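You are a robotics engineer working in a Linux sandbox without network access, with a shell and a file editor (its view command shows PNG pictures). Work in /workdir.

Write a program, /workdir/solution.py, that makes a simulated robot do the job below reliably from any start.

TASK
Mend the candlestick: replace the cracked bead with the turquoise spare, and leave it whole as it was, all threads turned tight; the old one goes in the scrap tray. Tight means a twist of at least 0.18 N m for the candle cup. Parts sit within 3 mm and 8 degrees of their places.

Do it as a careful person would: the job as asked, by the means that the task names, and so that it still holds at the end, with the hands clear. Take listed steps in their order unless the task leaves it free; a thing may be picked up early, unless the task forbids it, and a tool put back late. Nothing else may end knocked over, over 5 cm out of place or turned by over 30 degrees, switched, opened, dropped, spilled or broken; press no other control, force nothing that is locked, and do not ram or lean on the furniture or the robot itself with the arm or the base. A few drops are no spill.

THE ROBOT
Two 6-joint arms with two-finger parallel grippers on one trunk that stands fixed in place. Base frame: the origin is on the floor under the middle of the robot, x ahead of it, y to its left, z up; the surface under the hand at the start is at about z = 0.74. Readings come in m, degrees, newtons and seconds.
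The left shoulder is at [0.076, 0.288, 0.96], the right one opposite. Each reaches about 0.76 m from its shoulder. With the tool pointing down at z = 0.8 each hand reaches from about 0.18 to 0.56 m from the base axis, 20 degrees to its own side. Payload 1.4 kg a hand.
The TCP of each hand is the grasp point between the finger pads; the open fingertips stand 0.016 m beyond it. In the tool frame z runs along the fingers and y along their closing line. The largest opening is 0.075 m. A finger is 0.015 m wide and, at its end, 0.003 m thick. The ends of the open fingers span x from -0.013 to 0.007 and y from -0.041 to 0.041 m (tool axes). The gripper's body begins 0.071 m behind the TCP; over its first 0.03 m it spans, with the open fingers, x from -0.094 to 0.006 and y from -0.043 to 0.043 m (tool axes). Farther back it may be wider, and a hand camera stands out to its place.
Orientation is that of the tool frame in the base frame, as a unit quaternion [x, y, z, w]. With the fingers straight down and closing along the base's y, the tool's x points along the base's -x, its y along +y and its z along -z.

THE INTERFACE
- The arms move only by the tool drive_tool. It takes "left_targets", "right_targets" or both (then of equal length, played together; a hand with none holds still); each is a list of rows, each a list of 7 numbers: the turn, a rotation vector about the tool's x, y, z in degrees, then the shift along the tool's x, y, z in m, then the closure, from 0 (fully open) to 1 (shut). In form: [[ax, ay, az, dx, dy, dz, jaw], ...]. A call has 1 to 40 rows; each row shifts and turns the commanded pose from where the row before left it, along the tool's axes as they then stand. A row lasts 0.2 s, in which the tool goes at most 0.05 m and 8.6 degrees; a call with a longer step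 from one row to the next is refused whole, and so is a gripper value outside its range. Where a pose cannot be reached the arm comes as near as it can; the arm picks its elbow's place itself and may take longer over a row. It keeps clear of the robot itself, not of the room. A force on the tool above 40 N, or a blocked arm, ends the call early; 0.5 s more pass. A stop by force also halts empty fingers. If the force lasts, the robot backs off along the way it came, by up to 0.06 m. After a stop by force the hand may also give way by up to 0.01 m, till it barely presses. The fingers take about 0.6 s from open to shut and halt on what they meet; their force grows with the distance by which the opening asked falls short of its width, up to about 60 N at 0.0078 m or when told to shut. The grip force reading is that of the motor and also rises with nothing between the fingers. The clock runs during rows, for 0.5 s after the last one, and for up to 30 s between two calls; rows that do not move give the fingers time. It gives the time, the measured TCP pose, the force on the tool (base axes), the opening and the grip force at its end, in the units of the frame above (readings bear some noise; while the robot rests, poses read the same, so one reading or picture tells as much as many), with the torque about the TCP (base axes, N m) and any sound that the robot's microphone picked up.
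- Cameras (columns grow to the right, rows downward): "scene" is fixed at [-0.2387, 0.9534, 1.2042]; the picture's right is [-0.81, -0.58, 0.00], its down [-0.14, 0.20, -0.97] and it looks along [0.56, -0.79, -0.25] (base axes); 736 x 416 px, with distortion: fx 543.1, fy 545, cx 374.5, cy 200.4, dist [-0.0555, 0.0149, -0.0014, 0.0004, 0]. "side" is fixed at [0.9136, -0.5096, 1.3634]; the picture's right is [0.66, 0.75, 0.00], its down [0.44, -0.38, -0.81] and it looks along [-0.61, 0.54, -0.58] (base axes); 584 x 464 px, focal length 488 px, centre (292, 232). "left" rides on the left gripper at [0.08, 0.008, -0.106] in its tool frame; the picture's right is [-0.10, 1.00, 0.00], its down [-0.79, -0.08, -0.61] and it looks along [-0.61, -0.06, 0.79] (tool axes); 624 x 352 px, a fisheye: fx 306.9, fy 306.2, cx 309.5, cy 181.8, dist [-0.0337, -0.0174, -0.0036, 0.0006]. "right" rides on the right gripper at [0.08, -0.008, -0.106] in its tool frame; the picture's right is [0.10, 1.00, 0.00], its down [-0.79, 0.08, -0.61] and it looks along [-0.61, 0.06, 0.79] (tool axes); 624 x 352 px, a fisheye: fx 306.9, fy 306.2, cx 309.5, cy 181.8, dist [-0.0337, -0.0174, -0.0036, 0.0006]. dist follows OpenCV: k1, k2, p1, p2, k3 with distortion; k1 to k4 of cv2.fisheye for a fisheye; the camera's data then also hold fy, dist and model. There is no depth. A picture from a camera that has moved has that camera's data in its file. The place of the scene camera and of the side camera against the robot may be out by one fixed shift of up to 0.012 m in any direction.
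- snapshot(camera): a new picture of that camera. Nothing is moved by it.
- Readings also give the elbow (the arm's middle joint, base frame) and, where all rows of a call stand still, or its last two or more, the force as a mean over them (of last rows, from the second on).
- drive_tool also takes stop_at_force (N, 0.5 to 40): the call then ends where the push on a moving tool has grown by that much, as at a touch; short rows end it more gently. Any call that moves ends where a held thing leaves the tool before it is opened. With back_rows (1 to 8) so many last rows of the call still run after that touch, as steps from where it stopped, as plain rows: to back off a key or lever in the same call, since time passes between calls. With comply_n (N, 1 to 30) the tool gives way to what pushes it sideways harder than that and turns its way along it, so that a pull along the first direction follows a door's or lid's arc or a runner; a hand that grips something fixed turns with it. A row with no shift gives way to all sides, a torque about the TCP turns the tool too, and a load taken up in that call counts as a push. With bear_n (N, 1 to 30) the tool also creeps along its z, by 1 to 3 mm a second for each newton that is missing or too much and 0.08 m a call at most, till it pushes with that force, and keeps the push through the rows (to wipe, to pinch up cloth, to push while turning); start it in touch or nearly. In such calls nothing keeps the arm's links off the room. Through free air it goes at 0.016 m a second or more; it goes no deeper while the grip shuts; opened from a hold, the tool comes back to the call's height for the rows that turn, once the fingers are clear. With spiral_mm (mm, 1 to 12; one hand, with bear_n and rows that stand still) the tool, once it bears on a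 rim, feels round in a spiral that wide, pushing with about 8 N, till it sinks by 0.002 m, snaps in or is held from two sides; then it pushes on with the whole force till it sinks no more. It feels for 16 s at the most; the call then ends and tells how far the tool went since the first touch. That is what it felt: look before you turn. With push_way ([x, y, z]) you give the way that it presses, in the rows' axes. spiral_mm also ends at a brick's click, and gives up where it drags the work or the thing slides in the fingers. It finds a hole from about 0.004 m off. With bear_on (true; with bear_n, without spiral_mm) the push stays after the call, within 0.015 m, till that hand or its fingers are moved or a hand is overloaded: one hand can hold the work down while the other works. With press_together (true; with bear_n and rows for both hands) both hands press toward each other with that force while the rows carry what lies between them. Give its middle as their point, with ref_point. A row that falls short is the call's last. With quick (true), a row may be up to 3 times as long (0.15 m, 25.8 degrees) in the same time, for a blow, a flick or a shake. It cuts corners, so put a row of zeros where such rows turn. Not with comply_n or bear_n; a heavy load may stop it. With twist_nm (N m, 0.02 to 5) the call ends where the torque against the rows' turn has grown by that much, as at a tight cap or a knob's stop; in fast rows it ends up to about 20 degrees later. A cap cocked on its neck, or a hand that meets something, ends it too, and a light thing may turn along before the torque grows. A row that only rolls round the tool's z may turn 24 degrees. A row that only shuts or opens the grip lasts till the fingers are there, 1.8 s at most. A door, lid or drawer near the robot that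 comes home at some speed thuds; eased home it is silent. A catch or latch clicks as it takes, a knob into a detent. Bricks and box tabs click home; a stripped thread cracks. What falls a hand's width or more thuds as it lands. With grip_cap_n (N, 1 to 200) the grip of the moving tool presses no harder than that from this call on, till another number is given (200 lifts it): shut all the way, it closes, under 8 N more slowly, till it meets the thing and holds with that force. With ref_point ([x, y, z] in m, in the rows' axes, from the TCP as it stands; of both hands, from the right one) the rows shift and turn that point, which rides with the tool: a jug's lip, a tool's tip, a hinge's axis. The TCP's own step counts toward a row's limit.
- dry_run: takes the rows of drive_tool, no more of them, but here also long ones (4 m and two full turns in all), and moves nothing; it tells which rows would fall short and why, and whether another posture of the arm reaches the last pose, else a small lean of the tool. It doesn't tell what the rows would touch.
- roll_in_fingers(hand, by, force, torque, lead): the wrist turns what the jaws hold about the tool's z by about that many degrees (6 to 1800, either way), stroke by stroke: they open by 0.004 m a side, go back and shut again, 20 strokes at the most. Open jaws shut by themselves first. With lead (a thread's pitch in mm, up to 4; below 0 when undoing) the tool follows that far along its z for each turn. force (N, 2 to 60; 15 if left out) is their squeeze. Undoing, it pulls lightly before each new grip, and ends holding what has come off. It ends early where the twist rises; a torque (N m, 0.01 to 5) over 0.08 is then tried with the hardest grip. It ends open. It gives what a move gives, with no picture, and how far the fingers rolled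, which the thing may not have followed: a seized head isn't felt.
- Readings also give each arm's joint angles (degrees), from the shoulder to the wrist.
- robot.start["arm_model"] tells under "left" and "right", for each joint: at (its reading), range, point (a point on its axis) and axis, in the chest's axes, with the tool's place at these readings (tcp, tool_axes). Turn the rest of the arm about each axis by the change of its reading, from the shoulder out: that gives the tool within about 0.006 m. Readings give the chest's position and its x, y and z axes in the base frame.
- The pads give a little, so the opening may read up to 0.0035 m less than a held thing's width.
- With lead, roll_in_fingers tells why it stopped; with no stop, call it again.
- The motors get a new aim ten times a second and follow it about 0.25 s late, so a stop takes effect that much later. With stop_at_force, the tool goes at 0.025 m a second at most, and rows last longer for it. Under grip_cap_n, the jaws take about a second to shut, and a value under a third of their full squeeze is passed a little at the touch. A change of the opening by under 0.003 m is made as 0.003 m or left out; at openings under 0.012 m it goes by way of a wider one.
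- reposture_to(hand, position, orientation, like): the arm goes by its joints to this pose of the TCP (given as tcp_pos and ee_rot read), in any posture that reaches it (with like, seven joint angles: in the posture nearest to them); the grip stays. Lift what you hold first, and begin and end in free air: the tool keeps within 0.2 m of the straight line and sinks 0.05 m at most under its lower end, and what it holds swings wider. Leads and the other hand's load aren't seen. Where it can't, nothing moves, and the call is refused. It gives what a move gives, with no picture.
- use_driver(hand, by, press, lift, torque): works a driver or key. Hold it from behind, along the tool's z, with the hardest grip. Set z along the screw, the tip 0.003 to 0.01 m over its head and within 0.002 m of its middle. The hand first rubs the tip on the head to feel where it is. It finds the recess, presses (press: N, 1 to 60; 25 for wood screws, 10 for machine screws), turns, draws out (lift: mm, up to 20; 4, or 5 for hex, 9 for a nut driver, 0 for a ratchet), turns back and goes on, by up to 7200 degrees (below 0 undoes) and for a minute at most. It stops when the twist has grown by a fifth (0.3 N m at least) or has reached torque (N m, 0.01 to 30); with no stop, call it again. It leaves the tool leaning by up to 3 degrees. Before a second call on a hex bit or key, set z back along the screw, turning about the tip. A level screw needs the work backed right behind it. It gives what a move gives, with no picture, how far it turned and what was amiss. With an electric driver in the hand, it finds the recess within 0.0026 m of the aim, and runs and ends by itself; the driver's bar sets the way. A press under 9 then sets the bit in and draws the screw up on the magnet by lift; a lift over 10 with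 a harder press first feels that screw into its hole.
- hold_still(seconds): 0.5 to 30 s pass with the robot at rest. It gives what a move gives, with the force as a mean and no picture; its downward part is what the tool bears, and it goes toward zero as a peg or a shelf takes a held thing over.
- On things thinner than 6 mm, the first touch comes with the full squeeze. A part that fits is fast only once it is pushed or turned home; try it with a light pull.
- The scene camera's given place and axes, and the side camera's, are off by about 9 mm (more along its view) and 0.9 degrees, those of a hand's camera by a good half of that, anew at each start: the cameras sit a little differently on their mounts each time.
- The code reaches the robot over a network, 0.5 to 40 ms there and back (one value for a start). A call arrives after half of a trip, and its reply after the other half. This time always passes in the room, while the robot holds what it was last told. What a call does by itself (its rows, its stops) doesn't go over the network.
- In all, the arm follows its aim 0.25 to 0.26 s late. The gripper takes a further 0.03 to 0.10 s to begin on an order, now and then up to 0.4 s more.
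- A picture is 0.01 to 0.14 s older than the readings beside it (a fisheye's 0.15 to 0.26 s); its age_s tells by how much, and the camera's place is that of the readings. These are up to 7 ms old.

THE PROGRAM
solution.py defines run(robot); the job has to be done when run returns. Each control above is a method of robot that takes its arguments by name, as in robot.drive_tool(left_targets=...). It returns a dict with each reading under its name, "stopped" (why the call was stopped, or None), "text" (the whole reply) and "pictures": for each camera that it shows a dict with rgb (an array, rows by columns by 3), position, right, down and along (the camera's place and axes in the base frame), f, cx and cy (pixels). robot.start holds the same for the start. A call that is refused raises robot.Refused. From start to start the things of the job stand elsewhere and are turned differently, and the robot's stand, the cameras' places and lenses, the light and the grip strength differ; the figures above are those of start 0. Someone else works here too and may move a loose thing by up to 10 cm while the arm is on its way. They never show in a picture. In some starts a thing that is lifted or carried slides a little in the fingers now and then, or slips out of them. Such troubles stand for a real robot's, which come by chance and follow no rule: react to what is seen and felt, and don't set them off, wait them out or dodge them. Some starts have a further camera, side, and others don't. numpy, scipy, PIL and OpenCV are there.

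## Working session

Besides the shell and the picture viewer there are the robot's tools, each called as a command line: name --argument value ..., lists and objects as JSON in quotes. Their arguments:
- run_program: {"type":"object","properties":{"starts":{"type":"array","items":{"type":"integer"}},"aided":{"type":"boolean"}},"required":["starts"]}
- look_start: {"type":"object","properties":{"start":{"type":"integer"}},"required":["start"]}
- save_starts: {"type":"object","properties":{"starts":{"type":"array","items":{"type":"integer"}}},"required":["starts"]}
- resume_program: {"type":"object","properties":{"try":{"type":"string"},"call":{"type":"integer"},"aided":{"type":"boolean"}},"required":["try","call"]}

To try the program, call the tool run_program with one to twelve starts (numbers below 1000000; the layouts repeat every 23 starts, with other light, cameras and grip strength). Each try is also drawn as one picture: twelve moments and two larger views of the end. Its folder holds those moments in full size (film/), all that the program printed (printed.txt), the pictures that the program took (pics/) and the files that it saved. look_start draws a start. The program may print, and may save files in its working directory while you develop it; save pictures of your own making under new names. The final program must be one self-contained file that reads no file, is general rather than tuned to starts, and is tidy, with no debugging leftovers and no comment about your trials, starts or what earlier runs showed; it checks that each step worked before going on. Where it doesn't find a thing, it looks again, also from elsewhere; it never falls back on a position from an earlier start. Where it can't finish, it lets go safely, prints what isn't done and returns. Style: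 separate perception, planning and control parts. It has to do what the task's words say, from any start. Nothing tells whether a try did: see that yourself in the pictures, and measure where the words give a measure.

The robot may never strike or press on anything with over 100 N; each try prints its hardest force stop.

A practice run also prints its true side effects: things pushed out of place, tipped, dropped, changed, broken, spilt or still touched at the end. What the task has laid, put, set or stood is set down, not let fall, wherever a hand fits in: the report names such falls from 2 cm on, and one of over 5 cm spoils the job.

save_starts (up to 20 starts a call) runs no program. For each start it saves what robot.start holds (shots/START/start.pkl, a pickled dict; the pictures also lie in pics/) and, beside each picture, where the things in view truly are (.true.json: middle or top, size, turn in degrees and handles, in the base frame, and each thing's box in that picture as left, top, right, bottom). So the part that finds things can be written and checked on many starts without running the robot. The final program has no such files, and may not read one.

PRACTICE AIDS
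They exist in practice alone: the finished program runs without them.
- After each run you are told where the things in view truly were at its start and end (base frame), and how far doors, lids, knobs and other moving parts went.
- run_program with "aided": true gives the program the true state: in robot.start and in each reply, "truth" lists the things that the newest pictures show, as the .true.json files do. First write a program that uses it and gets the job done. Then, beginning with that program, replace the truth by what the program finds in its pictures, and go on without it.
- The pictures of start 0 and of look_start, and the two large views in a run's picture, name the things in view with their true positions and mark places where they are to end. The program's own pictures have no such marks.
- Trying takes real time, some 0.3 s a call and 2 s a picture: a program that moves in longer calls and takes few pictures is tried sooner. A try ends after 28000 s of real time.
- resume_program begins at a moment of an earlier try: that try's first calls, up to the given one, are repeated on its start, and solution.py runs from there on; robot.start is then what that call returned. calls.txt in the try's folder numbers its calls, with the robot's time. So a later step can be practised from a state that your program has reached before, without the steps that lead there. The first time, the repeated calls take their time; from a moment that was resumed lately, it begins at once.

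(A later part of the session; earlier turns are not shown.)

```bash
cd /workdir && cat src/b_see.py
```

```text
# ======================================================================================
# Perception
# ======================================================================================

Fit = namedtuple("Fit", "pose pivot information score count")


class Picture:
    """A camera picture, white-balanced on the grey surroundings, with its lens."""

    def __init__(self, data):
        self.height, self.width = data["rgb"].shape[:2]
        self.focal = np.array([data["f"], data.get("fy", data["f"])])
        self.centre = np.array([data["cx"], data["cy"]])
        self.dist = np.array(data.get("dist", np.zeros(5)), float)
        self.fisheye = data.get("model") == "fisheye"
        axes = Rotation.from_matrix(np.c_[data["right"], data["down"], data["along"]])
        self.pose = frame(data["position"], axes.as_matrix())   # refined later for hand cameras
        self.hidden = np.zeros((self.height, self.width), np.uint8)
        rgb = data["rgb"].astype(np.float32)
        coarse = cv2.GaussianBlur(rgb, (0, 0), 2)[::4, ::4].reshape(-1, 3)
        level = coarse.mean(1)
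        grey = coarse[(level > 0.3 * np.percentile(level, 90)) & (np.ptp(coarse, axis=1) < 0.35 * level)]
        rgb /= np.median(grey if len(grey) else coarse, axis=0) + 1e-3
        self.colours = cv2.GaussianBlur(rgb, (0, 0), 0.6)
        self.linear = cv2.GaussianBlur(rgb ** 2.2, (0, 0), 0.6)
        self.maps = {}

    def project(self, points, pose=None):
        """Pixels of points; pose is the camera's in the points' frame."""
        p = apply(inverse(self.pose if pose is None else pose), points)
        if self.fisheye:
            radius = np.hypot(p[..., 0], p[..., 1]) + 1e-12
            angle = np.arctan2(radius, p[..., 2])
            bent = angle * np.polyval([*self.dist[::-1], 1], np.minimum(angle, 1.3) ** 2)
            return self.centre + self.focal * p[..., :2] * (bent / radius)[..., None]
        depth = np.maximum(p[..., 2], 1e-3)
        x, y = p[..., 0] / depth, p[..., 1] / depth
        r2 = np.minimum(x * x + y * y, 2.0)
        k1, k2, p1, p2, k3 = self.dist
        gain = np.polyval([k3, k2, k1, 1], r2)
        return self.centre + self.focal * np.stack([x * gain + 2 * p1 * x * y + p2 * (r2 + 2 * x * x),
                                                    y * gain + 2 * p2 * x * y + p1 * (r2 + 2 * y * y)], -1)

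    def on_plane(self, pixels, z):
        """Where the rays through these pixels meet the level plane at height z (NaN if nowhere)."""
        matrix = np.array([[self.focal[0], 0, self.centre[0]], [0, self.focal[1], self.centre[1]], [0, 0, 1]])
        undistort = cv2.fisheye.undistortPoints if self.fisheye else cv2.undistortPoints
        flat = undistort(np.asarray(pixels, float).reshape(-1, 1, 2), matrix, self.dist)[:, 0]
        rays = unit(np.c_[flat, np.ones(len(flat))]) @ self.pose[:3, :3].T
        fall = np.where(rays[:, 2] < -0.05, rays[:, 2], np.nan)
        return self.pose[:3, 3] + rays * ((z - self.pose[2, 3]) / fall)[:, None]

    def shows(self, pixels):
        """Which pixels lie in the picture and aren't hidden by the hand."""
        inside = np.all((pixels > 4) & (pixels < [self.width - 5, self.height - 5]), axis=-1)
        column, row = np.round(pixels[inside]).astype(int).T
        inside[inside] = self.hidden[row, column] == 0
        return inside

    def likeness(self, colour):
        """For each pixel, how much it looks like this colour (0 to 1)."""
        if colour not in self.maps:
            image = cv2.GaussianBlur(self.colours, (0, 0), 0.8)
            r, g, b = np.moveaxis(image / (image.max(2, keepdims=True) + 0.12), 2, 0)
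            self.maps[colour] = {
                "brass": lambda: ramp(np.minimum(r - b, 2.5 * (g - b)), 0.12, 0.4),
                "blue": lambda: ramp(b - np.maximum(r, g), 0.08, 0.3),
                "teal": lambda: ramp(np.minimum(g - r, 2 * (b - r)), 0.1, 0.35) * ramp(g - 0.55 * b, 0, 0.15),
                "red": lambda: ramp(r - np.maximum(g, b), 0.25, 0.45) * ramp(g - b, 0.25, 0.12),
                "pale": lambda: ramp(np.ptp([r, g, b], axis=0), 0.3, 0.12),
                "dark": lambda: ramp(image.mean(2), 1.6, 0),
            }[colour]().astype(np.float32)
        return self.maps[colour]


def sample(image, pixels):
    grid = pixels.reshape(len(pixels), -1, 2).astype(np.float32)
    values = cv2.remap(image, grid[..., 0], grid[..., 1], cv2.INTER_LINEAR, borderMode=cv2.BORDER_REPLICATE)
    return values.reshape(pixels.shape[:-1] + image.shape[2:])


def paint(mask, polygon, margin):
    corners = [np.round(np.clip(polygon, -3000, 3000) * 8).astype(np.int32)]
    cv2.fillPoly(mask, corners, 1, shift=3)
    cv2.polylines(mask, corners, True, 1, 2 * margin, shift=3)


def find_edges(picture, pixels, normals, colour, reach):
    """Along each normal, the offset (px) and quality of the edge where this colour ends."""
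    steps = np.arange(-reach - 3, reach + 3.1, 0.5)
    across = np.c_[-normals[:, 1], normals[:, 0]]
    grid = (pixels[:, None, None] + steps[:, None, None] * normals[:, None, None]
            + np.array([-1, 0, 1])[:, None] * across[:, None, None])
    steps = steps[6:-6]

    def slopes(image):
        values = sample(image, grid).mean(2)
        return values[:, 8:-4] - values[:, 4:-8]

    slope = slopes(picture.colours)
    light = slope.mean(2)
    strength = np.sqrt(light ** 2 + 4 * ((slope - light[..., None]) ** 2).mean(2))
    likeness = sample(picture.likeness(colour), grid).mean(2)
    if colour == "dark":
        strength, gate = np.maximum(light, 0), ramp(likeness[:, 2:-10] - likeness[:, 10:-2], 0, 0.12)
    elif colour == "pale":
        gate = likeness[:, 1:-11]
    else:
        gate = ramp(likeness[:, 1:-11] - likeness[:, 11:-1], 0.1, 0.6)
    peak = np.zeros(strength.shape, bool)
    peak[:, 1:-1] = (strength[:, 1:-1] >= strength[:, :-2]) & (strength[:, 1:-1] > strength[:, 2:])
    quality = gate * ramp(strength, 0.03, 0.15) * peak
    rows = np.arange(len(pixels))
    best = np.argmax(quality * np.sqrt(strength) * np.exp(-(steps / reach) ** 2), axis=1)

    # Blur is symmetric in linear light, and hue isn't misled by shadows: refine there.
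    slope = slopes(picture.linear)
    change = slope[rows, best]
    if colour not in ("dark", "pale"):
        change = change - 0.95 * change.mean(1, keepdims=True)
    strength = np.einsum("nkc,nc->nk", slope, change)
    near = np.abs(np.arange(len(steps)) - best[:, None]) <= 2
    top = np.clip(np.argmax(np.where(near, strength, -np.inf), axis=1), 1, len(steps) - 2)
    a, b, c = (strength[rows, top + k] for k in (-1, 0, 1))
    return steps[top] + 0.25 * np.clip((a - c) / np.minimum(a - 2 * b + c, -1e-9), -1, 1), quality[rows, best]


def robust_step(jacobian, offsets, quality, reach, prior, pull):
    """One outlier-proof least-squares step; also gives its information and the residuals."""
    step = np.zeros(jacobian.shape[1])
    for widen in (3, 3, 1, 1, 1, 1, 1):
        residuals = offsets - jacobian @ step
        weights = 0.3 * quality / (1 + (residuals / (widen * max(0.5, reach / 5))) ** 2) ** 1.5
        information = jacobian.T @ (jacobian * weights[:, None])
        step = np.linalg.solve(information + prior, jacobian.T @ (weights * offsets) + prior @ pull)
    return step, information, offsets - jacobian @ step


def silhouette(picture, points, camera):
    """Evenly spaced outline points of a convex body: in its frame, as pixels, and their normals."""
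    rays = points - camera[:3, 3]
    ahead = unit(rays.mean(0))
    right = unit(np.cross(camera[:3, 1], ahead))
    flat = np.c_[rays @ right, rays @ np.cross(ahead, right)] / (rays @ ahead)[:, None]
    hull = cv2.convexHull((flat * 1000).astype(np.float32), returnPoints=False)[:, 0]
    hull = np.r_[hull, hull[0]]
    length = np.r_[0, np.cumsum(np.linalg.norm(np.diff(flat[hull], axis=0), axis=1))]
    spots = np.linspace(0, length[-1], int(np.clip(length[-1] * picture.focal[0] / 2.5, 16, 160)), endpoint=False)
    outline = np.stack([np.interp(spots, length, points[hull, k]) for k in range(3)], 1)
    pixels = picture.project(outline, camera)
    normals = unit(np.roll(pixels, -1, 0) - np.roll(pixels, 1, 0))[:, ::-1] * [1, -1]
    return outline, pixels, normals * np.sign(np.sum(normals * (pixels - pixels.mean(0))))


def visible_contours(picture, parts, camera):
    """The unhidden outline pieces of one part, or of several stacked as in the candlestick."""
    covered = np.zeros_like(picture.hidden)
    eye = camera[2, 3] + parts[0].seat
    pieces = []
    for part in sorted(parts, key=lambda p: max(p.seat - eye, eye - p.seat - p.height)):
        lift = UP * (part.seat - parts[0].seat)
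        curves = [(*silhouette(picture, part.surface + lift, camera), part.colour)]
        if part is parts[-1] and part.hole is not None and eye > part.seat + part.height + 0.02:
            curves.append((*silhouette(picture, part.hole + lift, camera), "dark"))
        for points, pixels, normals, colour in curves:
            seen = picture.shows(pixels)
            column, row = np.round(pixels[seen]).astype(int).T
            seen[seen] = covered[row, column] == 0
            if seen.any():
                pieces.append((points[seen], pixels[seen], normals[seen], colour))
        paint(covered, curves[0][1], 2)
    return pieces


def pose_offset(pose, other, pivot):
    """Shift of the pivot and lean of the axis that take one pose of a turned body to another."""
    relative = inverse(pose) @ other
    return np.r_[apply(relative, pivot) - pivot, -relative[1, 2], relative[0, 2]]


def fit_parts(picture, parts, guess, reach=10, lean=1 * DEG, rise=3 * MM, shift=0.03):
    """Fit the parts' outlines to the picture. Lean, rise and shift say how sure the guess is."""
    pivot = UP * (parts[-1].seat + parts[-1].height - parts[0].seat) / 2
    prior = np.diag(np.array([shift, shift, rise, lean, lean]) ** -2.0)
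    pose = guess

    def nudged(step):
        return pose @ frame(step[:3]) @ turn_about(pivot, [step[3], step[4], 0])

    for span in [s for s in (24, 20, 16, 16, 12, 10, 8, 6, 4) if s <= reach] + [3, 3, 2.5, 2.5]:
        pieces = visible_contours(picture, parts, inverse(pose) @ picture.pose)
        if not pieces:
            return Fit(guess, pivot, np.zeros((5, 5)), 0.0, 0)
        points, pixels, normals = (np.vstack([piece[k] for piece in pieces]) for k in range(3))
        offsets, quality = np.hstack([find_edges(picture, *piece[1:], span) for piece in pieces])
        jacobian = np.stack([np.sum((picture.project(apply(nudged(d), points)) - pixels) * normals, 1)
                             for d in np.eye(5) * 1e-5], 1) / 1e-5
        step, information, residuals = robust_step(jacobian, offsets, quality, span, prior,
                                                   pose_offset(pose, guess, pivot))
        pose = nudged(step)
    support = quality * (np.abs(residuals) < 1)
    return Fit(pose, pivot, information, support.mean(), support.sum())


def finger_outline(opening):
    """Points along both fingers' outlines and the outlines' directions there (tool frame)."""
    points, directions = [], []
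    for side in (1, -1):
        corners = (FINGER + [0, opening / 2, 0]) * [1, side, 1]
        for a, b in zip(corners, corners[1:]):
            count = max(2, int(np.linalg.norm(b - a) / (2 * MM)))
            points += [a + (b - a) * (k + 0.5) / count for k in range(count)]
            directions += [(b - a) * side] * count
    return np.array(points), np.array(directions)


def fit_mount(shots, guess):
    """The hand camera's pose in the tool frame, from (picture, opening) pairs; and the fit's score."""
    prior = np.diag(np.array([5 * MM] * 3 + [0.5 * DEG] * 3) ** -2.0)

    def mount(x):
        return frame(guess[:3, 3] + x[:3], rot(x[3:]) @ guess[:3, :3])

    def refine(x):
        for reach in (20, 16, 12, 8, 6, 4, 3, 3):
            jacobians, edges = [], []
            for picture, opening in shots:
                points, directions = finger_outline(opening)
                pixels = picture.project(points, mount(x))
                normals = unit(picture.project(points + directions * 0.01, mount(x)) - pixels)[:, ::-1] * [-1, 1]
                edges.append(find_edges(picture, pixels, normals, "dark", reach))
                jacobians.append(np.stack([np.sum((picture.project(points, mount(x + d)) - pixels) * normals, 1)
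                                           for d in np.eye(6) * 1e-5], 1) / 1e-5)
            offsets, quality = np.hstack(edges)
            step, _, residuals = robust_step(np.vstack(jacobians), offsets, quality, reach, prior, -x)
            x = x + step
        return mount(x), np.mean(quality * (np.abs(residuals) < 0.7))

    starts = [np.zeros(6)] + [sign * 6 * MM * axis for axis in np.eye(6)[:3] for sign in (1, -1)]
    return max(map(refine, starts), key=lambda result: result[1])


def hide_hand(picture, mount, opening):
    """Mark the fingers, the gripper's body and the lens's black corners as hidden."""
    picture.hidden[:] = 1
    cv2.circle(picture.hidden, tuple(np.round(picture.centre).astype(int)), int(picture.focal[0] * 0.98), 0, -1)
    for side in (1, -1):
        corners = (np.vstack([FINGER, FINGER_HEEL[::-1]]) + [0, opening / 2, 0]) * [1, side, 1]
        edge = np.vstack([np.linspace(a, b, 5) for a, b in zip(corners, np.roll(corners, -1, 0))])
        paint(picture.hidden, picture.project(edge, mount), 3)
    rack = picture.project(np.linspace([8 * MM, -0.06, -0.064], [8 * MM, 0.06, -0.064], 15), mount)
    paint(picture.hidden, np.vstack([rack, rack[::-1] + [0, 200]]), 3)


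def blobs(picture, colour, least=20):
    """The pixels of each patch of this colour, largest first."""
    mask = (picture.likeness(colour) > 0.55) & (picture.hidden == 0)
    _, labels, stats, _ = cv2.connectedComponentsWithStats(mask.astype(np.uint8))
    order = np.argsort(-stats[1:, cv2.CC_STAT_AREA])[:12] + 1
    return [np.argwhere(labels == k)[:, ::-1].astype(float) for k in order if stats[k, cv2.CC_STAT_AREA] >= least]


def blob_places(picture, part, floor_z, smallest=0.6):
    """Places on the plane floor_z where a patch has the colour and about the size of this part."""
    places = []
    for pixels in blobs(picture, part.colour):
        middle, radius = cv2.minEnclosingCircle(pixels.astype(np.float32))
        place = picture.on_plane(middle, floor_z + part.height / 2)[0]
        size = radius * np.linalg.norm(place - picture.pose[:3, 3]) / picture.focal[0] / part.radius
        if smallest < size < 1.6:
            places.append(place - UP * part.height / 2)
    return places


def find_candlestick(picture, parts, table_z, doubt):
    """The best fit of the stacked parts anywhere on the table; doubt is that of the camera's angles."""
    fits = []
    for place in blob_places(picture, GLOBE, table_z + GLOBE.seat):
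        guess = frame(place - UP * GLOBE.seat)
        fit = fit_parts(picture, parts, guess, 16, doubt, 3 * MM + 0.3 * doubt)
        standing = abs(fit.pose[2, 3] - table_z) < 0.01 + 0.6 * doubt
        if standing and angle_between(fit.pose[:3, 2], UP) < 2 * DEG + 3 * doubt and fit.score > 0.4:
            fits.append(fit)
    return max(fits, key=lambda fit: fit.count, default=None)
```

```bash
cd /workdir && cat src/c_plan.py src/d_arm.py
```

```text
# ======================================================================================
# Planning
# ======================================================================================

JOINTS = [0, 1, 3, 4, 5, 6]     # the entries of a joint reading that really move
POINTING_DOWN = np.diag([-1.0, 1.0, -1.0])


def attitude(yaw, tilt):
    """Tool axes with the fingers closing level, pointing down and by tilt toward the heading yaw."""
    return rot(UP * yaw) @ rot([0, -tilt, 0]) @ POINTING_DOWN


class Chain:
    """An arm's kinematics, with the errors by which the real tool differs from the readings."""

    # Spread of: joint zeros, skew of each axis, sag per N m of load, and play of each joint.
    SPREAD = np.r_[[3 * DEG] * 6, [1 * DEG] * 3, [0.35 * DEG] * 15,
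                   [0.15 * DEG] * 3, [1.5 * DEG] * 3, [0.04 * DEG] * 6]
    USUAL = np.r_[np.zeros(30), DEG * np.array([0.11, 0.02, 0.02, 0.04, 0.08, 0.04])]

    def __init__(self, model, chest, errors=None):
        self.model, self.chest = model, chest
        self.axes = unit(np.array(model["axis"], float)[JOINTS]) @ chest[:3, :3].T
        self.points = apply(chest, np.array(model["point"])[JOINTS])
        self.zero = np.radians(model["at"])[JOINTS]
        self.limits = np.radians(model["range"])[JOINTS].T
        self.home = chest @ frame(model["tcp"], Rotation.from_matrix(np.array(model["tool_axes"]).T).as_matrix())
        self.errors = np.zeros(len(self.SPREAD)) if errors is None else errors
        self.skews = [turn_about(p, v) for p, v in zip(self.points, self.errors[6:24].reshape(6, 3))]
        self.base = self.points[0]

    def with_errors(self, errors):
        return Chain(self.model, self.chest, errors)

    def links(self, q):
        """The tool's pose, and each joint's axis and place."""
        pose, axes, points = np.eye(4), [], []
        for turn, skew, axis, point in zip(rot(self.axes * (q - self.zero)[:, None]), self.skews,
                                           self.axes, self.points):
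            pose = pose @ skew
            axes.append(pose[:3, :3] @ axis)
            points.append(apply(pose, point))
            pose = pose @ frame(point - turn @ point, turn)
        return pose @ self.home, np.array(axes), np.array(points)

    def forward(self, q, slack=0.0):
        """The tool's pose and Jacobian; slack (-1 to 1) is the side to which each joint last pushed."""
        q = q + self.errors[:6] - self.errors[30:] * slack
        pose, axes, points = self.links(q)
        if self.errors[24:30].any():
            middles = np.vstack([(points[1:4] + points[2:5]) / 2, points[5], apply(pose, np.array([-0.04, 0, -0.09]))])
            weights = 9.81 * np.array([1.4, 1.0, 0.45, 0.4, 0.6]) * (np.arange(5) >= np.arange(6)[:, None] - 1)
            levers = weights @ middles - weights.sum(1)[:, None] * points
            pose, axes, points = self.links(q + self.errors[24:30] * np.sum(axes * np.cross(UP, levers), 1))
        return pose, np.vstack([np.cross(axes, pose[:3, 3] - points).T, axes.T])

    def solve(self, goal, seed, slack=0.0, margin=0.0):
        """Joint angles near the seed that put the tool at the goal, or None."""
        q = seed
        for _ in range(25):
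            pose, jacobian = self.forward(q, slack)
            error = np.r_[goal[:3, 3] - pose[:3, 3], rot_log(goal[:3, :3] @ pose[:3, :3].T)]
            if np.abs(error).max() < 2e-6:
                return q if self.room(q) >= margin else None
            step = np.linalg.solve(jacobian.T @ jacobian + 1e-6 * np.eye(6), jacobian.T @ error)
            q = q + step * min(1.0, 0.5 / np.abs(step).max())
            q[2] = max(q[2], 16 * DEG)
        return None

    def room(self, q):
        """The angle left to the nearest joint limit, or to a nearly straight elbow."""
        return min(np.min(q - self.limits[0]), np.min(self.limits[1] - q), q[2] - 26 * DEG)

    def bearing(self, place):
        return np.arctan2(place[1] - self.base[1], place[0] - self.base[0])

    def posture(self, goal, margin=3 * DEG):
        """Joint angles for a tool pose, in the arm's usual posture, or None."""
        bearing = self.bearing(goal[:3, 3])
        side = rot(-UP * bearing) @ goal[:3, 1]
        seed = np.radians([0, 20, 95, 50, 90, 0])
        seed[0] = bearing * np.sign(self.axes[0, 2])
        seed[5] = np.arctan2(side[0], side[1]) * np.sign(self.axes[0, 2])
        return self.solve(goal, seed, margin=margin)


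def calibrate(chain, mount, sightings, foot):
    """Estimate the arm's errors and the candlestick's place from (q, slack, fit in camera axes)."""
    spread = np.r_[Chain.SPREAD, 0.05, 0.05, 0.015]
    usual = np.r_[Chain.USUAL, foot[:2], TABLE_Z]
    floor = np.diag(np.array([0.5 * MM] * 3 + [0.15 * DEG] * 2) ** 2)
    whiteners = [np.linalg.cholesky(np.linalg.inv(np.linalg.inv(fit.information + np.eye(5)) + floor)).T
                 for _, _, fit in sightings]

    def residuals(x):
        trial = chain.with_errors(x[:-3])
        return np.concatenate([w @ pose_offset(trial.forward(q, slack)[0] @ mount @ fit.pose, frame(x[-3:]), fit.pivot)
                               for w, (q, slack, fit) in zip(whiteners, sightings)])

    x = np.r_[chain.errors, foot]
    for round_ in range(4):
        r = residuals(x)
        if round_ < 2:
            jacobian = np.stack([residuals(x + d) - r for d in np.diag(spread) * 1e-3], 1) / 1e-3
        weights = np.repeat(1 / (1 + (round_ > 0) * np.mean(r.reshape(-1, 5) ** 2, axis=1) / 4), 5)
        x = x - spread * np.linalg.solve(jacobian.T @ (jacobian * weights[:, None]) + np.eye(len(x)),
                                         jacobian.T @ (weights * r) + (x - usual) / spread)
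    return chain.with_errors(x[:-3]), x[-3:]


# ======================================================================================
# Control: one arm
# ======================================================================================

class Stopped(Trouble):
    """The robot ended a move early."""


class Arm:
    """Moves one arm in calibrated coordinates and makes up for the friction in its joints."""

    def __init__(self, robot, side):
        self.robot, self.side = robot, side
        chest = frame(np.round(robot.start["chest position"], 3), np.array(robot.start["chest axes"]).T)
        self.nominal = Chain(robot.start["arm_model"][side], chest)
        self.chain = self.nominal.with_errors(Chain.USUAL)
        self.mount = None                   # the camera's pose in the tool frame, once measured
        self.table_z = TABLE_Z
        self.jaw = 0.0
        self.slack = np.zeros(6)
        self.band = DEG * np.array([0.33, 0.9, 0.75, 0.45, 0.38, 0.45])     # how far a joint trails its command
        self.sag = DEG * np.array([0, 0.2, 0, 0, 0, 0])                     # the middle of that dead band
        self.read(robot.start)
        self.command = self.q
        self.in_step = False                # whether self.command is known to be the robot's

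    def read(self, reply):
        value = lambda name: reply[f"{self.side}_{name}"]
        pose = frame(value("tcp_pos"), Rotation.from_quat(value("ee_rot")).as_matrix())
        coarse = np.radians(value("joint angles"))[JOINTS]
        model, jacobian = self.nominal.forward(coarse)
        weights = 1 / np.array([0.1 * MM] * 3 + [0.05 * DEG] * 3)
        error = weights * np.r_[pose[:3, 3] - model[:3, 3], rot_log(pose[:3, :3] @ model[:3, :3].T)]
        jacobian = jacobian * weights[:, None]
        self.q = coarse + np.linalg.solve(jacobian.T @ jacobian + np.eye(6) / (0.04 * DEG) ** 2, jacobian.T @ error)
        self.opening, self.squeeze = value("grip_width"), value("gripper_force")
        self.force, self.torque = np.array(value("contact_force")), np.array(value("wrist_torque"))

    @property
    def pose(self):
        return self.chain.forward(self.q, self.slack)[0]

    @property
    def position(self):
        return self.pose[:3, 3]

    def synchronise(self):
        """Set the robot's commanded pose to where the arm stands."""
        self.command = np.clip(self.q - self.sag, self.nominal.limits[0] + DEG, self.nominal.limits[1] - DEG)
        self.aim = pose = self.nominal.forward(self.command)[0]
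        like = np.zeros(7)
        like[JOINTS] = np.degrees(self.command)
        self.read(self.robot.reposture_to(hand=self.side, position=pose[:3, 3].tolist(), like=like.tolist(),
                                          orientation=Rotation.from_matrix(pose[:3, :3]).as_quat().tolist()))
        self.in_step = True

    def send(self, commands, jaws=None, **options):
        """Play commanded joint angles, one set a row."""
        if not self.in_step:
            self.synchronise()
        commands = np.clip(commands, self.nominal.limits[0] + 0.3 * DEG, self.nominal.limits[1] - 0.3 * DEG)
        jaws = [self.jaw] * len(commands) if jaws is None else jaws
        rows = []
        for q, jaw in zip(commands, jaws):
            pose = self.nominal.forward(q)[0]
            while True:
                step = inverse(self.aim) @ pose
                turn, shift = rot_log(step[:3, :3]) / DEG, step[:3, 3]
                pieces = int(max(np.linalg.norm(turn) / 8.4, np.linalg.norm(shift) / 0.048)) + 1
                turn, shift = np.round(turn / pieces, 2), np.round(shift / pieces, 4)   # as the robot rounds
                rows.append([*turn, *shift, jaw])
                self.aim = self.aim @ frame(shift, rot(turn * DEG))
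                if pieces == 1:
                    break
        self.command, self.jaw = commands[-1], jaws[-1]
        for first in range(0, len(rows), 40):
            reply = self.robot.drive_tool(**{f"{self.side}_targets": np.array(rows[first:first + 40]).tolist()}, **options)
            self.read(reply)
            if reply["stopped"] or "out of reach" in reply["text"]:
                self.in_step = False
                raise Stopped(reply["stopped"] or "a pose is out of reach")

    def follow(self, path, jaws=None, learn=True, **options):
        """Run through joint angles, leading each joint by its dead band in the way it moves."""
        path = np.array(path)
        start = self.q
        steps = np.diff(np.vstack([start, path]), axis=0)
        lead = np.zeros_like(path)
        for k, step in enumerate(steps):
            lead[k] = np.clip((lead[k - 1] if k else 0) + step / (0.1 * DEG), -1, 1)
        commands = list(path + lead * self.band - self.sag)
        commands += [commands[-1]] * 2 + [path[-1] + 0.3 * lead[-1] * self.band - self.sag]
        self.send(commands, None if jaws is None else list(jaws) + [jaws[-1]] * 3, **options)
        for step in list(steps[:-1]) + [steps[-1] + self.q - path[-1]]:
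            self.slack = np.clip(self.slack + step / Chain.USUAL[30:], -1, 1)
        if learn:
            miss = np.clip(self.q - path[-1], -0.5 * DEG, 0.5 * DEG) * (np.abs(path[-1] - start) > 0.3 * DEG)
            self.sag = self.sag + 0.2 * miss
            self.band = np.clip(self.band - 0.2 * miss * lead[-1], 0.1 * DEG, 1.6 * DEG)

    def line(self, goal, stride=0.025, swing=6 * DEG):
        """Joint angles along the straight way from the present pose to the goal."""
        start = self.pose
        shift, turn = goal[:3, 3] - start[:3, 3], rot_log(goal[:3, :3] @ start[:3, :3].T)
        count = int(max(np.linalg.norm(shift) / stride, np.linalg.norm(turn) / swing)) + 1
        return self.trace([frame(start[:3, 3] + s * shift, rot(s * turn) @ start[:3, :3])
                           for s in np.arange(1, count + 1) / count])

    def trace(self, poses):
        path, q, slack = [], self.q, self.slack
        for pose in poses:
            reached = self.chain.solve(pose, q, slack)
            if reached is None:
                raise Trouble(f"the {self.side} arm can't reach {np.round(pose[:3, 3], 3)}")
            slack = np.clip(slack + (reached - q) / Chain.USUAL[30:], -1, 1)
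            q = reached
            path.append(q)
        return path

    def swing_to(self, q):
        """Go to joint angles by the shortest joint move."""
        count = int(np.max(np.abs(q - self.q) / (DEG * np.array([4, 4, 6, 7, 7, 8])))) + 2
        ease = np.sin(np.arange(1, count + 1) / count * np.pi / 2)
        self.follow(self.q + np.outer((np.arange(1, count + 1) / count + ease) / 2, q - self.q))

    def move(self, goal, stride=0.025, **options):
        self.follow(self.line(goal, stride), **options)

    def settle(self, goal, sideways=0.5 * MM, upward=1.2 * MM, tries=8):
        """Creep up to the goal; the last millimetres are made by the wrist, which sticks least."""
        for _ in range(tries):
            pose, jacobian = self.chain.forward(self.q, self.slack)
            error = goal[:3, 3] - pose[:3, 3]
            lean = np.linalg.norm(rot_log(goal[:3, :3] @ pose[:3, :3].T))
            if abs(error[2]) > upward or np.linalg.norm(error) > 4 * MM or lean > 1.3 * DEG:
                self.move(goal)
            elif np.linalg.norm(error[:2]) > sideways:
                q = self.q.copy()
                q[3:5] += np.linalg.solve(jacobian[:2, 3:5], error[:2])
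                self.follow([q])
            else:
                return True
        return False

    def set_opening(self, opening):
        self.send([self.command] * 2, [1 - min(opening, MAX_OPENING) / MAX_OPENING] * 2)

    def grip(self, force):
        self.send([self.command] * 4, [1.0] * 4, grip_cap_n=force)

    def snapshot(self):
        """A picture from this hand's camera, placed by the calibrated model."""
        picture = Picture(self.robot.snapshot(camera=self.side)["pictures"][self.side])
        if self.mount is not None:
            picture.pose = self.pose @ self.mount
            hide_hand(picture, self.mount, self.opening)
        return picture
```

```bash
cd /workdir && cat dev/e3.py dev/e4.py dev/show.py dev/lay.py | head -420
```

```text
import pickle
np.set_printoptions(precision=2,suppress=True,linewidth=200)
def prepare(arm,foot,FULL):
    ch=arm.chain;b=ch.bearing(foot);u=heading(b);S=[];shots=[]
    def view(yaw,tilt,back,z):
        for t in range(tilt,45,3):
            q=arm.chain.posture(frame([*(foot-heading(b+yaw*DEG)*back)[:2],z],attitude(b+yaw*DEG,t*DEG)))
            if q is not None: arm.swing_to(q);return True
    view(0,15,.12,1.0)
    for w in(.075,.05,.025):
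        arm.set_opening(w);arm.send([arm.command]);p=arm.snapshot();shots.append((p,arm.opening))
    arm.mount,sc=fit_mount(shots,inverse(arm.nominal.forward(arm.q)[0])@p.pose);print('mount',sc,arm.mount[:3,3]*1e3)
    arm.set_opening(.075)
    for i,v in enumerate([(0,15,.12,1.0),(0,12,.04,.97),(50,12,.03,.96),(-50,12,.03,.96),(-20,15,.15,.88),(25,10,.15,.84),(0,12,.02,.95)]):
        if not view(*v): continue
        p=arm.snapshot();f=find_candlestick(p,FULL,arm.table_z,4*DEG if i==0 else 1.5*DEG)
        if f is None: print('miss',v);continue
        print(v,round(f.score,2),(apply(f.pose,f.pivot)-f.pivot-foot)*1e3,np.degrees(f.pose[:2,2]))
        S.append((arm.q,arm.slack,f._replace(pose=inverse(p.pose)@f.pose)))
        arm.chain,foot=calibrate(arm.chain,arm.mount,S,foot);arm.table_z=foot[2]
    print('foot',foot*1e3,np.degrees(arm.chain.errors[:9]))
    return foot
def save(name,arm,**k):
    d=dict(arm.__dict__);d.pop('robot');d['chain']=arm.chain.errors;d['nominal']=(arm.nominal.model,arm.nominal.chest);pickle.dump((d,k),open(name,'wb'))
def load(robot,name):
    d,k=pickle.load(open(name,'rb'));a=Arm.__new__(Arm);a.__dict__=d;a.robot=robot;a.nominal=Chain(*d['nominal']);a.chain=a.nominal.with_errors(d['chain']);return a,k
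FULL=STEM+[CRACKED,RONDELLE,PAN,CUP]
def truth(robot,cam='side'):
    T={t['name']:t for t in robot.snapshot(camera=cam)['truth'] if 'centre' in t}
    return ' | '.join(f"{n.split()[-1]} {T[n]['centre']} y{T[n].get('yaw')} t{T[n].get('tilt')}" for n in('candlestick foot','drip pan','candle cup') if n in T)
def tr(robot,names=('candlestick foot','candle cup'),cam='side'):
    T={t['name']:t for t in robot.snapshot(camera=cam)['truth'] if 'centre' in t}
    return ' | '.join(f"{n.split()[-1]} {[round(v*1e3) for v in T[n]['centre']]} y{T[n].get('yaw')} t{T[n].get('tilt')}" for n in names if n in T)
LOG=[]
def shot(arm,tag):
    d=arm.robot.snapshot(camera=arm.side);p=Picture(d['pictures'][arm.side]);p.pose=arm.pose@arm.mount;hide_hand(p,arm.mount,arm.opening)
    LOG.append(dict(tag=tag,pic=d['pictures'][arm.side],pose=p.pose,tool=arm.pose,mount=arm.mount,opening=arm.opening,truth=d.get('truth')));return p
def rod(st):
    top=(st[-1].seat+st[-1].height)*1e3
    return st+[Part('rod',[(3,0),(3,147-top),(2,148-top)],'brass',top)]
def both(arm,st,foot,part,held,tag=''):
    p=shot(arm,tag);h=fit_parts(p,[part],arm.pose@held,6,2*DEG,3*MM,3*MM)
    paint(p.hidden,silhouette(p,part.surface,inverse(h.pose)@p.pose)[1],3)
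    f=fit_parts(p,rod(st),frame(foot),6,.5*DEG,2*MM)
    return f,h,inverse(f.pose)@h.pose
def pick(arm,part,spot,h,tilt=14):
    A=lambda p:frame(p,attitude(arm.chain.bearing(p),tilt*DEG))
    arm.set_opening(min(.075,part.radius*2+.02));arm.move(A(np.r_[arm.position[:2],spot[2]+.19]));arm.move(A(spot+UP*.19));arm.move(A(spot+UP*(h+.04)))
    f=fit_parts(shot(arm,'pre'),[part],frame(spot),16,1*DEG,1.5*MM);s=f.pose[:3,3];print('found',(s-spot)*1e3,f.score)
    arm.move(A(s+UP*h));arm.settle(A(s+UP*h));arm.grip(45);arm.move(A(s+UP*.19))
    f=fit_parts(shot(arm,'held'),[part],frame(arm.position-UP*h),10,3*DEG,3*MM,3*MM);print('held',(f.pose[:3,3]-arm.position)*1e3,np.degrees(f.pose[:2,2]),f.score)
    return inverse(arm.pose)@f.pose
def align(arm,st,foot,part,held,off,gap,tilt=14):
    G=frame(foot+UP*(.148+gap)+off,np.eye(3));T=frame([0,0,0],attitude(arm.chain.bearing(foot),tilt*DEG))
    T[:3,3]=G[:3,3]-T[:3,:3]@held[:3,3];arm.move(T);arm.settle(T,upward=1.5*MM,tries=4)
    for i in range(6):
        f,h,r=both(arm,st,foot,part,held);e=np.r_[0,0,.148+gap]+off-r[:3,3]
        if np.linalg.norm(e[:2])<.35*MM and abs(e[2])<1.6*MM: break
        T=arm.pose;T[:3,3]+=e;arm.settle(T,.25*MM,1.5*MM,1)
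    print('aligned',i,(r[:3,3]-UP*.148)*1e3,np.degrees(r[:2,2]),end=' ')
def reset(arm):
    arm.sag=DEG*np.array([0,.15,.15,0,0,0]);arm.band=DEG*np.array([.25,.85,.5,.42,.36,.35]);arm.synchronise()
def nudge(arm,e,js):
    J=arm.chain.forward(arm.q,arm.slack)[1];q=arm.q.copy()
    if js==[1]: q[1]+=e[2]/J[2,1];n=int(abs(e[2])/.002)+1;arm.follow([arm.q+(q-arm.q)*(k+1)/n for k in range(n)],learn=False)
    else: q[3:5]+=np.linalg.solve(J[:2,3:5],e[:2]);arm.follow([q],learn=False)
def align(arm,st,foot,part,held,off,gap,tilt=14):
    G=frame(foot+UP*(.148+gap)+off,np.eye(3));T=frame([0,0,0],attitude(arm.chain.bearing(foot),tilt*DEG))
    T[:3,3]=G[:3,3]-T[:3,:3]@held[:3,3];T[2,3]+=.003;arm.move(T)
    for i in range(14):
        f,h,r=both(arm,st,foot,part,held);e=np.r_[0,0,.148+gap]+off-r[:3,3]
        if abs(e[2])>1.6*MM: nudge(arm,e,[1])
        elif np.linalg.norm(e[:2])>.5*MM: nudge(arm,e,[3,4])
        else: break
    print('aligned',i,(r[:3,3]-UP*.148)*1e3,end=' ')
def run(robot):
    arm,k=load(robot,'/workdir/runs/020_start10/a.pkl');foot=k['foot'];b=arm.chain.bearing(foot)
    ST=STEM+[SPARE,RONDELLE,PAN];KP=np.array([80,80,80,10,10,10.]);D=[]
    def yaws():
        T={t['name']:t for t in robot.snapshot(camera='side')['truth'] if 'centre' in t}
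        return [T[n]['yaw'] for n in('candlestick foot','candle cup')]
    G=lambda yaw,dz=0: frame(foot+UP*(.139+.024+dz),attitude(b+yaw*DEG,14*DEG))
    for N in(0,6,12,18):
        f=fit_parts(arm.snapshot(),ST,frame(foot),8,.4*DEG,2.5*MM);foot[:2]=apply(f.pose,UP*.15)[:2]
        arm.move(G(15));arm.settle(G(15),.7*MM,1.5*MM,4);arm.grip(200);P0=arm.pose;y0=yaws();print('N',N,'grip',arm.squeeze,arm.opening,y0)
        for a in range(0,31,2):
            q=arm.chain.solve(turn_about(P0[:3,3],-UP*a*DEG)@P0,arm.q,arm.slack);J=arm.nominal.forward(q)[1]
            c=q-arm.sag+J.T@np.array([0,0,-N,0,0,0])/KP
            arm.send(list(np.linspace(arm.command,c,3)[1:])+[c]*2);Y=yaws()
            t=-rot_log(arm.pose[:3,:3]@P0[:3,:3].T)[2]/DEG
            print(f'{a} t{t:.1f} Tz{arm.torque[2]:.2f} Fz{arm.force[2]:.0f} z{(arm.position[2]-P0[2,3])*1e3:.1f} {Y[0]-y0[0]:.0f},{Y[1]-y0[1]:.0f}',end=' | ')
            if abs(Y[0]-y0[0])>4 or t-abs(Y[1]-y0[1])>8: break
        print()
        arm.send([arm.q-arm.sag]*2);arm.set_opening(.045)
    print(yaws())
    save('a.pkl',arm,foot=foot)
import pickle,cv2,numpy as np,sys
def sheet(ims,n,name='/workdir/pics/z.png'):
    ims=list(ims)
    while len(ims)%n: ims.append(ims[0]*0)
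    cv2.imwrite(name,np.vstack([np.hstack(ims[i:i+n]) for i in range(0,len(ims),n)]))
def crop(e,box=(220,0,420,260),z=2):
    im=e['pic']['rgb'][box[1]:box[3],box[0]:box[2],::-1];im=cv2.resize(im,None,fx=z,fy=z,interpolation=cv2.INTER_CUBIC)
    im=np.clip((im/255.)**.8*280,0,255).astype(np.uint8)
    cv2.putText(im,e['tag'],(3,im.shape[0]-8),0,.55,(0,255,255),1);return im
def src():
    import glob
    g={}
    exec(''.join(open(f).read() for f in sorted(glob.glob('/workdir/src/*.py'))),g);return g
def pic(S,e):
    p=S['Picture'](e['pic']);p.pose=e['pose'];S['hide_hand'](p,e['mount'],e['opening']);return p
def over(S,e,p,items,half=60,z=5,centre=None):
    pcs=sum([S['visible_contours'](p,parts,S['inverse'](pose)@p.pose) for parts,pose in items],[])
    c=np.vstack([q[1] for q in pcs]);c=((c.min(0)+c.max(0))/2).astype(int) if centre is None else np.array(centre)
    x0,y0=max(0,c[0]-half),max(0,c[1]-half);x0=min(x0,p.width-2*half);y0=min(y0,p.height-2*half)
    im=crop(e,(x0,y0,x0+2*half,y0+2*half),z)
    for q in pcs:
        for u in q[1]: cv2.circle(im,tuple(np.round((u-[x0,y0]+.5)*z-.5).astype(int).tolist()),1,(0,0,255),-1)
    return im
import json,glob,numpy as np,cv2
L={}
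for s in range(40):
    T=L.setdefault(s%23,{})
    for f in glob.glob(f'/workdir/shots/{s}/pics/*.true.json'):
        for t in json.load(open(f))['things']:
            if 'centre' in t and (s<23 or t['name'] not in T): T[t['name']]=t
if __name__=='__main__':
    ims=[]
    for s in range(23):
        T=L[s];im=np.full((260,320,3),255,np.uint8);k=260
        P=lambda p:(int(160-p[1]*k),int(250-p[0]*k))
        for y in(.3,-.3):
            cv2.circle(im,P((.06,y)),4,(0,0,0),-1)
            cv2.circle(im,P((.06,y)),int(.5*k),(220,220,220),1)
        for n,c in(('scrap tray',(0,0,220)),('spares dish',(120,120,120)),('candlestick leaflet',(0,140,200))):
            if n in T:
                t=T[n];a=np.radians(t['yaw']);R=np.array([[np.cos(a),-np.sin(a)],[np.sin(a),np.cos(a)]])
                pts=[P(np.array(t['centre'][:2])+R@(np.array(t['size'][:2])/2*d)) for d in((1,1),(1,-1),(-1,-1),(-1,1))]
                cv2.polylines(im,[np.array(pts)],True,c,1)
        for n,c in(('candlestick foot',(0,0,0)),('turquoise spare',(200,200,0)),('malachite spare',(0,160,0)),('amethyst spare',(160,0,160))):
            if n in T: cv2.circle(im,P(T[n]['centre']),int(T[n]['size'][0]/2*k),c,-1)
        if 'polishing cloth' in T: cv2.polylines(im,[np.array([P(p) for p in T['polishing cloth']['corners']])],True,(255,150,0),1)
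        cv2.putText(im,str(s),(4,16),0,.6,(0,0,0),1);cv2.rectangle(im,(0,0),(319,259),(0,0,0));ims.append(im)
    ims.append(ims[0]*0)
    cv2.imwrite('/workdir/pics/z.png',np.vstack([np.hstack(ims[i:i+6]) for i in range(0,24,6)]))
```

```bash
cd /workdir && python3 -m dev.lay && python3 - <<'E'
from dev.lay import L
import numpy as np
print(list(L[0].keys()))
for n in ('scrap tray','spares dish','candlestick leaflet','polishing cloth','turquoise spare','candlestick foot'):
    print(L[0].get(n))
for s in range(23):
    T=L[s];o=[]
    for n in('candlestick foot','turquoise spare','scrap tray','spares dish'):
        if n in T:
            c=np.array(T[n]['centre'][:2]);o.append(f"{n.split()[-1]} {c[0]:.2f},{c[1]:.2f} y{T[n].get('yaw')} L{np.linalg.norm(c-[.06,.3]):.2f} R{np.linalg.norm(c-[.06,-.3]):.2f}")
    print(s,' | '.join(o))
E
```

```text
['candlestick foot', 'brass spacer', 'lapis globe', 'turquoise spare', 'howlite rondelle', 'drip pan', 'candle cup', 'cracked bead', 'malachite spare', 'spares dish', 'amethyst spare', 'candlestick leaflet', 'scrap tray']
{'name': 'scrap tray', 'centre': [0.413, 0.226, 0.755], 'size': [0.12, 0.1, 0.03], 'yaw': -82.0, 'tilt': 0, 'foot_top_z': [0.74, 0.77], 'box': [337, 103, 422, 179]}
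{'name': 'spares dish', 'centre': [0.447, -0.315, 0.746], 'size': [0.19, 0.09, 0.012], 'yaw': -76.0, 'tilt': 0, 'foot_top_z': [0.74, 0.752], 'box': [71, 154, 141, 212]}
{'name': 'candlestick leaflet', 'centre': [0.677, -0.197, 0.873], 'size': [0.42, 0.193, 0.265], 'yaw': -95.0, 'tilt': 0, 'foot_top_z': [0.74, 1.005], 'box': [79, 217, 284, 377]}
None
{'name': 'turquoise spare', 'centre': [0.432, -0.257, 0.759], 'size': [0.036, 0.036, 0.03], 'yaw': 104.0, 'tilt': 0, 'foot_top_z': [0.744, 0.774], 'box': [107, 171, 124, 190]}
{'name': 'candlestick foot', 'centre': [0.412, 0.052, 0.814], 'size': [0.1, 0.1, 0.148], 'yaw': 65.0, 'tilt': 0, 'foot_top_z': [0.74, 0.888], 'box': [235, 119, 301, 178]}
0 foot 0.41,0.05 y65.0 L0.43 R0.50 | spare 0.43,-0.26 y104.0 L0.67 R0.37 | tray 0.41,0.23 y-82.0 L0.36 R0.63 | dish 0.45,-0.32 y-76.0 L0.73 R0.39
1 foot 0.50,-0.13 y61.0 L0.61 R0.47 | spare 0.42,-0.31 y85.0 L0.70 R0.36 | tray 0.35,0.11 y-113.0 L0.34 R0.50 | dish 0.41,-0.36 y-95.0 L0.75 R0.36
2 foot 0.31,-0.11 y49.0 L0.48 R0.32 | spare 0.39,-0.25 y76.0 L0.65 R0.34 | tray 0.34,0.21 y-83.0 L0.29 R0.59 | dish 0.38,-0.31 y-104.0 L0.69 R0.32
3 foot 0.43,-0.10 y98.0 L0.54 R0.42 | spare 0.43,-0.26 y79.0 L0.67 R0.37 | tray 0.40,0.20 y-121.0 L0.36 R0.61 | dish 0.42,-0.32 y-101.0 L0.72 R0.36
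4 foot 0.47,-0.21 y98.0 L0.66 R0.42 | spare 0.37,-0.41 y94.0 L0.77 R0.33 | tray 0.28,-0.02 y-123.0 L0.38 R0.36 | dish 0.37,-0.47 y-86.0 L0.83 R0.36
5 foot 0.48,-0.12 y33.0 L0.60 R0.46 | spare 0.43,-0.31 y95.0 L0.72 R0.37 | tray 0.43,0.13 y-62.0 L0.41 R0.57 | dish 0.44,-0.37 y-85.0 L0.77 R0.38
6 foot 0.46,-0.04 y49.0 L0.53 R0.48 | spare 0.56,-0.21 y82.0 L0.72 R0.51 | tray 0.43,0.24 y-61.0 L0.38 R0.66 | dish 0.55,-0.27 y-98.0 L0.76 R0.49
7 foot 0.46,-0.05 y129.0 L0.53 R0.47 | spare 0.44,-0.26 y97.0 L0.68 R0.38 | tray 0.50,0.15 y-82.0 L0.46 R0.63 | dish 0.45,-0.32 y-83.0 L0.73 R0.39
8 foot 0.36,-0.18 y74.0 L0.57 R0.32 | spare 0.40,-0.31 y82.0 L0.70 R0.34 | tray 0.34,0.11 y-76.0 L0.34 R0.50 | dish 0.39,-0.37 y-98.0 L0.75 R0.34
9 foot 0.45,-0.08 y130.0 L0.54 R0.44 | spare 0.49,-0.26 y83.0 L0.70 R0.43 | tray 0.47,0.23 y-97.0 L0.42 R0.68 | dish 0.48,-0.32 y-97.0 L0.74 R0.42
10 foot 0.47,-0.11 y50.0 L0.58 R0.45 | spare 0.38,-0.26 y95.0 L0.64 R0.32 | tray 0.39,0.23 y-81.0 L0.34 R0.63 | dish 0.39,-0.32 y-85.0 L0.70 R0.33
11 foot 0.35,-0.15 y145.0 L0.54 R0.33 | spare 0.35,-0.36 y79.0 L0.73 R0.30 | tray 0.33,0.07 y-86.0 L0.36 R0.46 | dish 0.34,-0.42 y-101.0 L0.78 R0.31
12 foot 0.39,-0.24 y39.0 L0.63 R0.34 | spare 0.49,-0.41 y88.0 L0.84 R0.45 | tray 0.40,0.04 y-127.0 L0.43 R0.48 | dish 0.49,-0.47 y-92.0 L0.89 R0.46
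13 foot 0.39,0.05 y-172.0 L0.41 R0.48 | spare 0.54,0.04 y135.0 L0.55 R0.59 | tray 0.22,0.26 y-30.0 L0.16 R0.58 | dish 0.59,-0.01 y-45.0 L0.61 R0.60
14 foot 0.49,-0.20 y94.0 L0.66 R0.44 | spare 0.45,-0.41 y70.0 L0.81 R0.40 | tray 0.39,0.09 y-92.0 L0.39 R0.51 | dish 0.43,-0.47 y-110.0 L0.85 R0.40
15 foot 0.51,-0.27 y100.0 L0.72 R0.45 | spare 0.57,-0.41 y107.0 L0.87 R0.52
16 foot 0.40,0.02 y72.0 L0.45 R0.47 | spare 0.36,-0.25 y103.0 L0.63 R0.30 | tray 0.37,0.24 y-58.0 L0.31 R0.62 | dish 0.37,-0.31 y-77.0 L0.69 R0.31
17 foot 0.48,-0.11 y172.0 L0.58 R0.46 | spare 0.53,-0.26 y75.0 L0.73 R0.47 | tray 0.48,0.17 y-68.0 L0.44 R0.63 | dish 0.51,-0.32 y-105.0 L0.76 R0.45
18 foot 0.33,-0.09 y93.0 L0.48 R0.34 | spare 0.45,-0.26 y88.0 L0.68 R0.39 | tray 0.37,0.15 y-90.0 L0.35 R0.55 | dish 0.45,-0.32 y-92.0 L0.73 R0.39
19 foot 0.52,-0.16 y69.0 L0.65 R0.48 | spare 0.48,-0.36 y95.0 L0.79 R0.43 | tray 0.51,0.10 y-74.0 L0.50 R0.60 | dish 0.49,-0.42 y-85.0 L0.84 R0.45
20 foot 0.47,-0.16 y110.0 L0.61 R0.43 | spare 0.54,-0.36 y91.0 L0.82 R0.48 | tray 0.60,0.13 y-88.0 L0.57 R0.69 | dish 0.54,-0.42 y-89.0 L0.87 R0.50
21 foot 0.40,-0.19 y159.0 L0.60 R0.36 | spare 0.42,-0.36 y83.0 L0.75 R0.37 | tray 0.35,0.11 y-95.0 L0.35 R0.50 | dish 0.41,-0.42 y-97.0 L0.80 R0.37
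22 foot 0.32,-0.07 y141.0 L0.46 R0.35 | spare 0.37,-0.21 y101.0 L0.60 R0.33 | tray 0.38,0.27 y-120.0 L0.32 R0.65 | dish 0.39,-0.27 y-79.0 L0.66 R0.33
```

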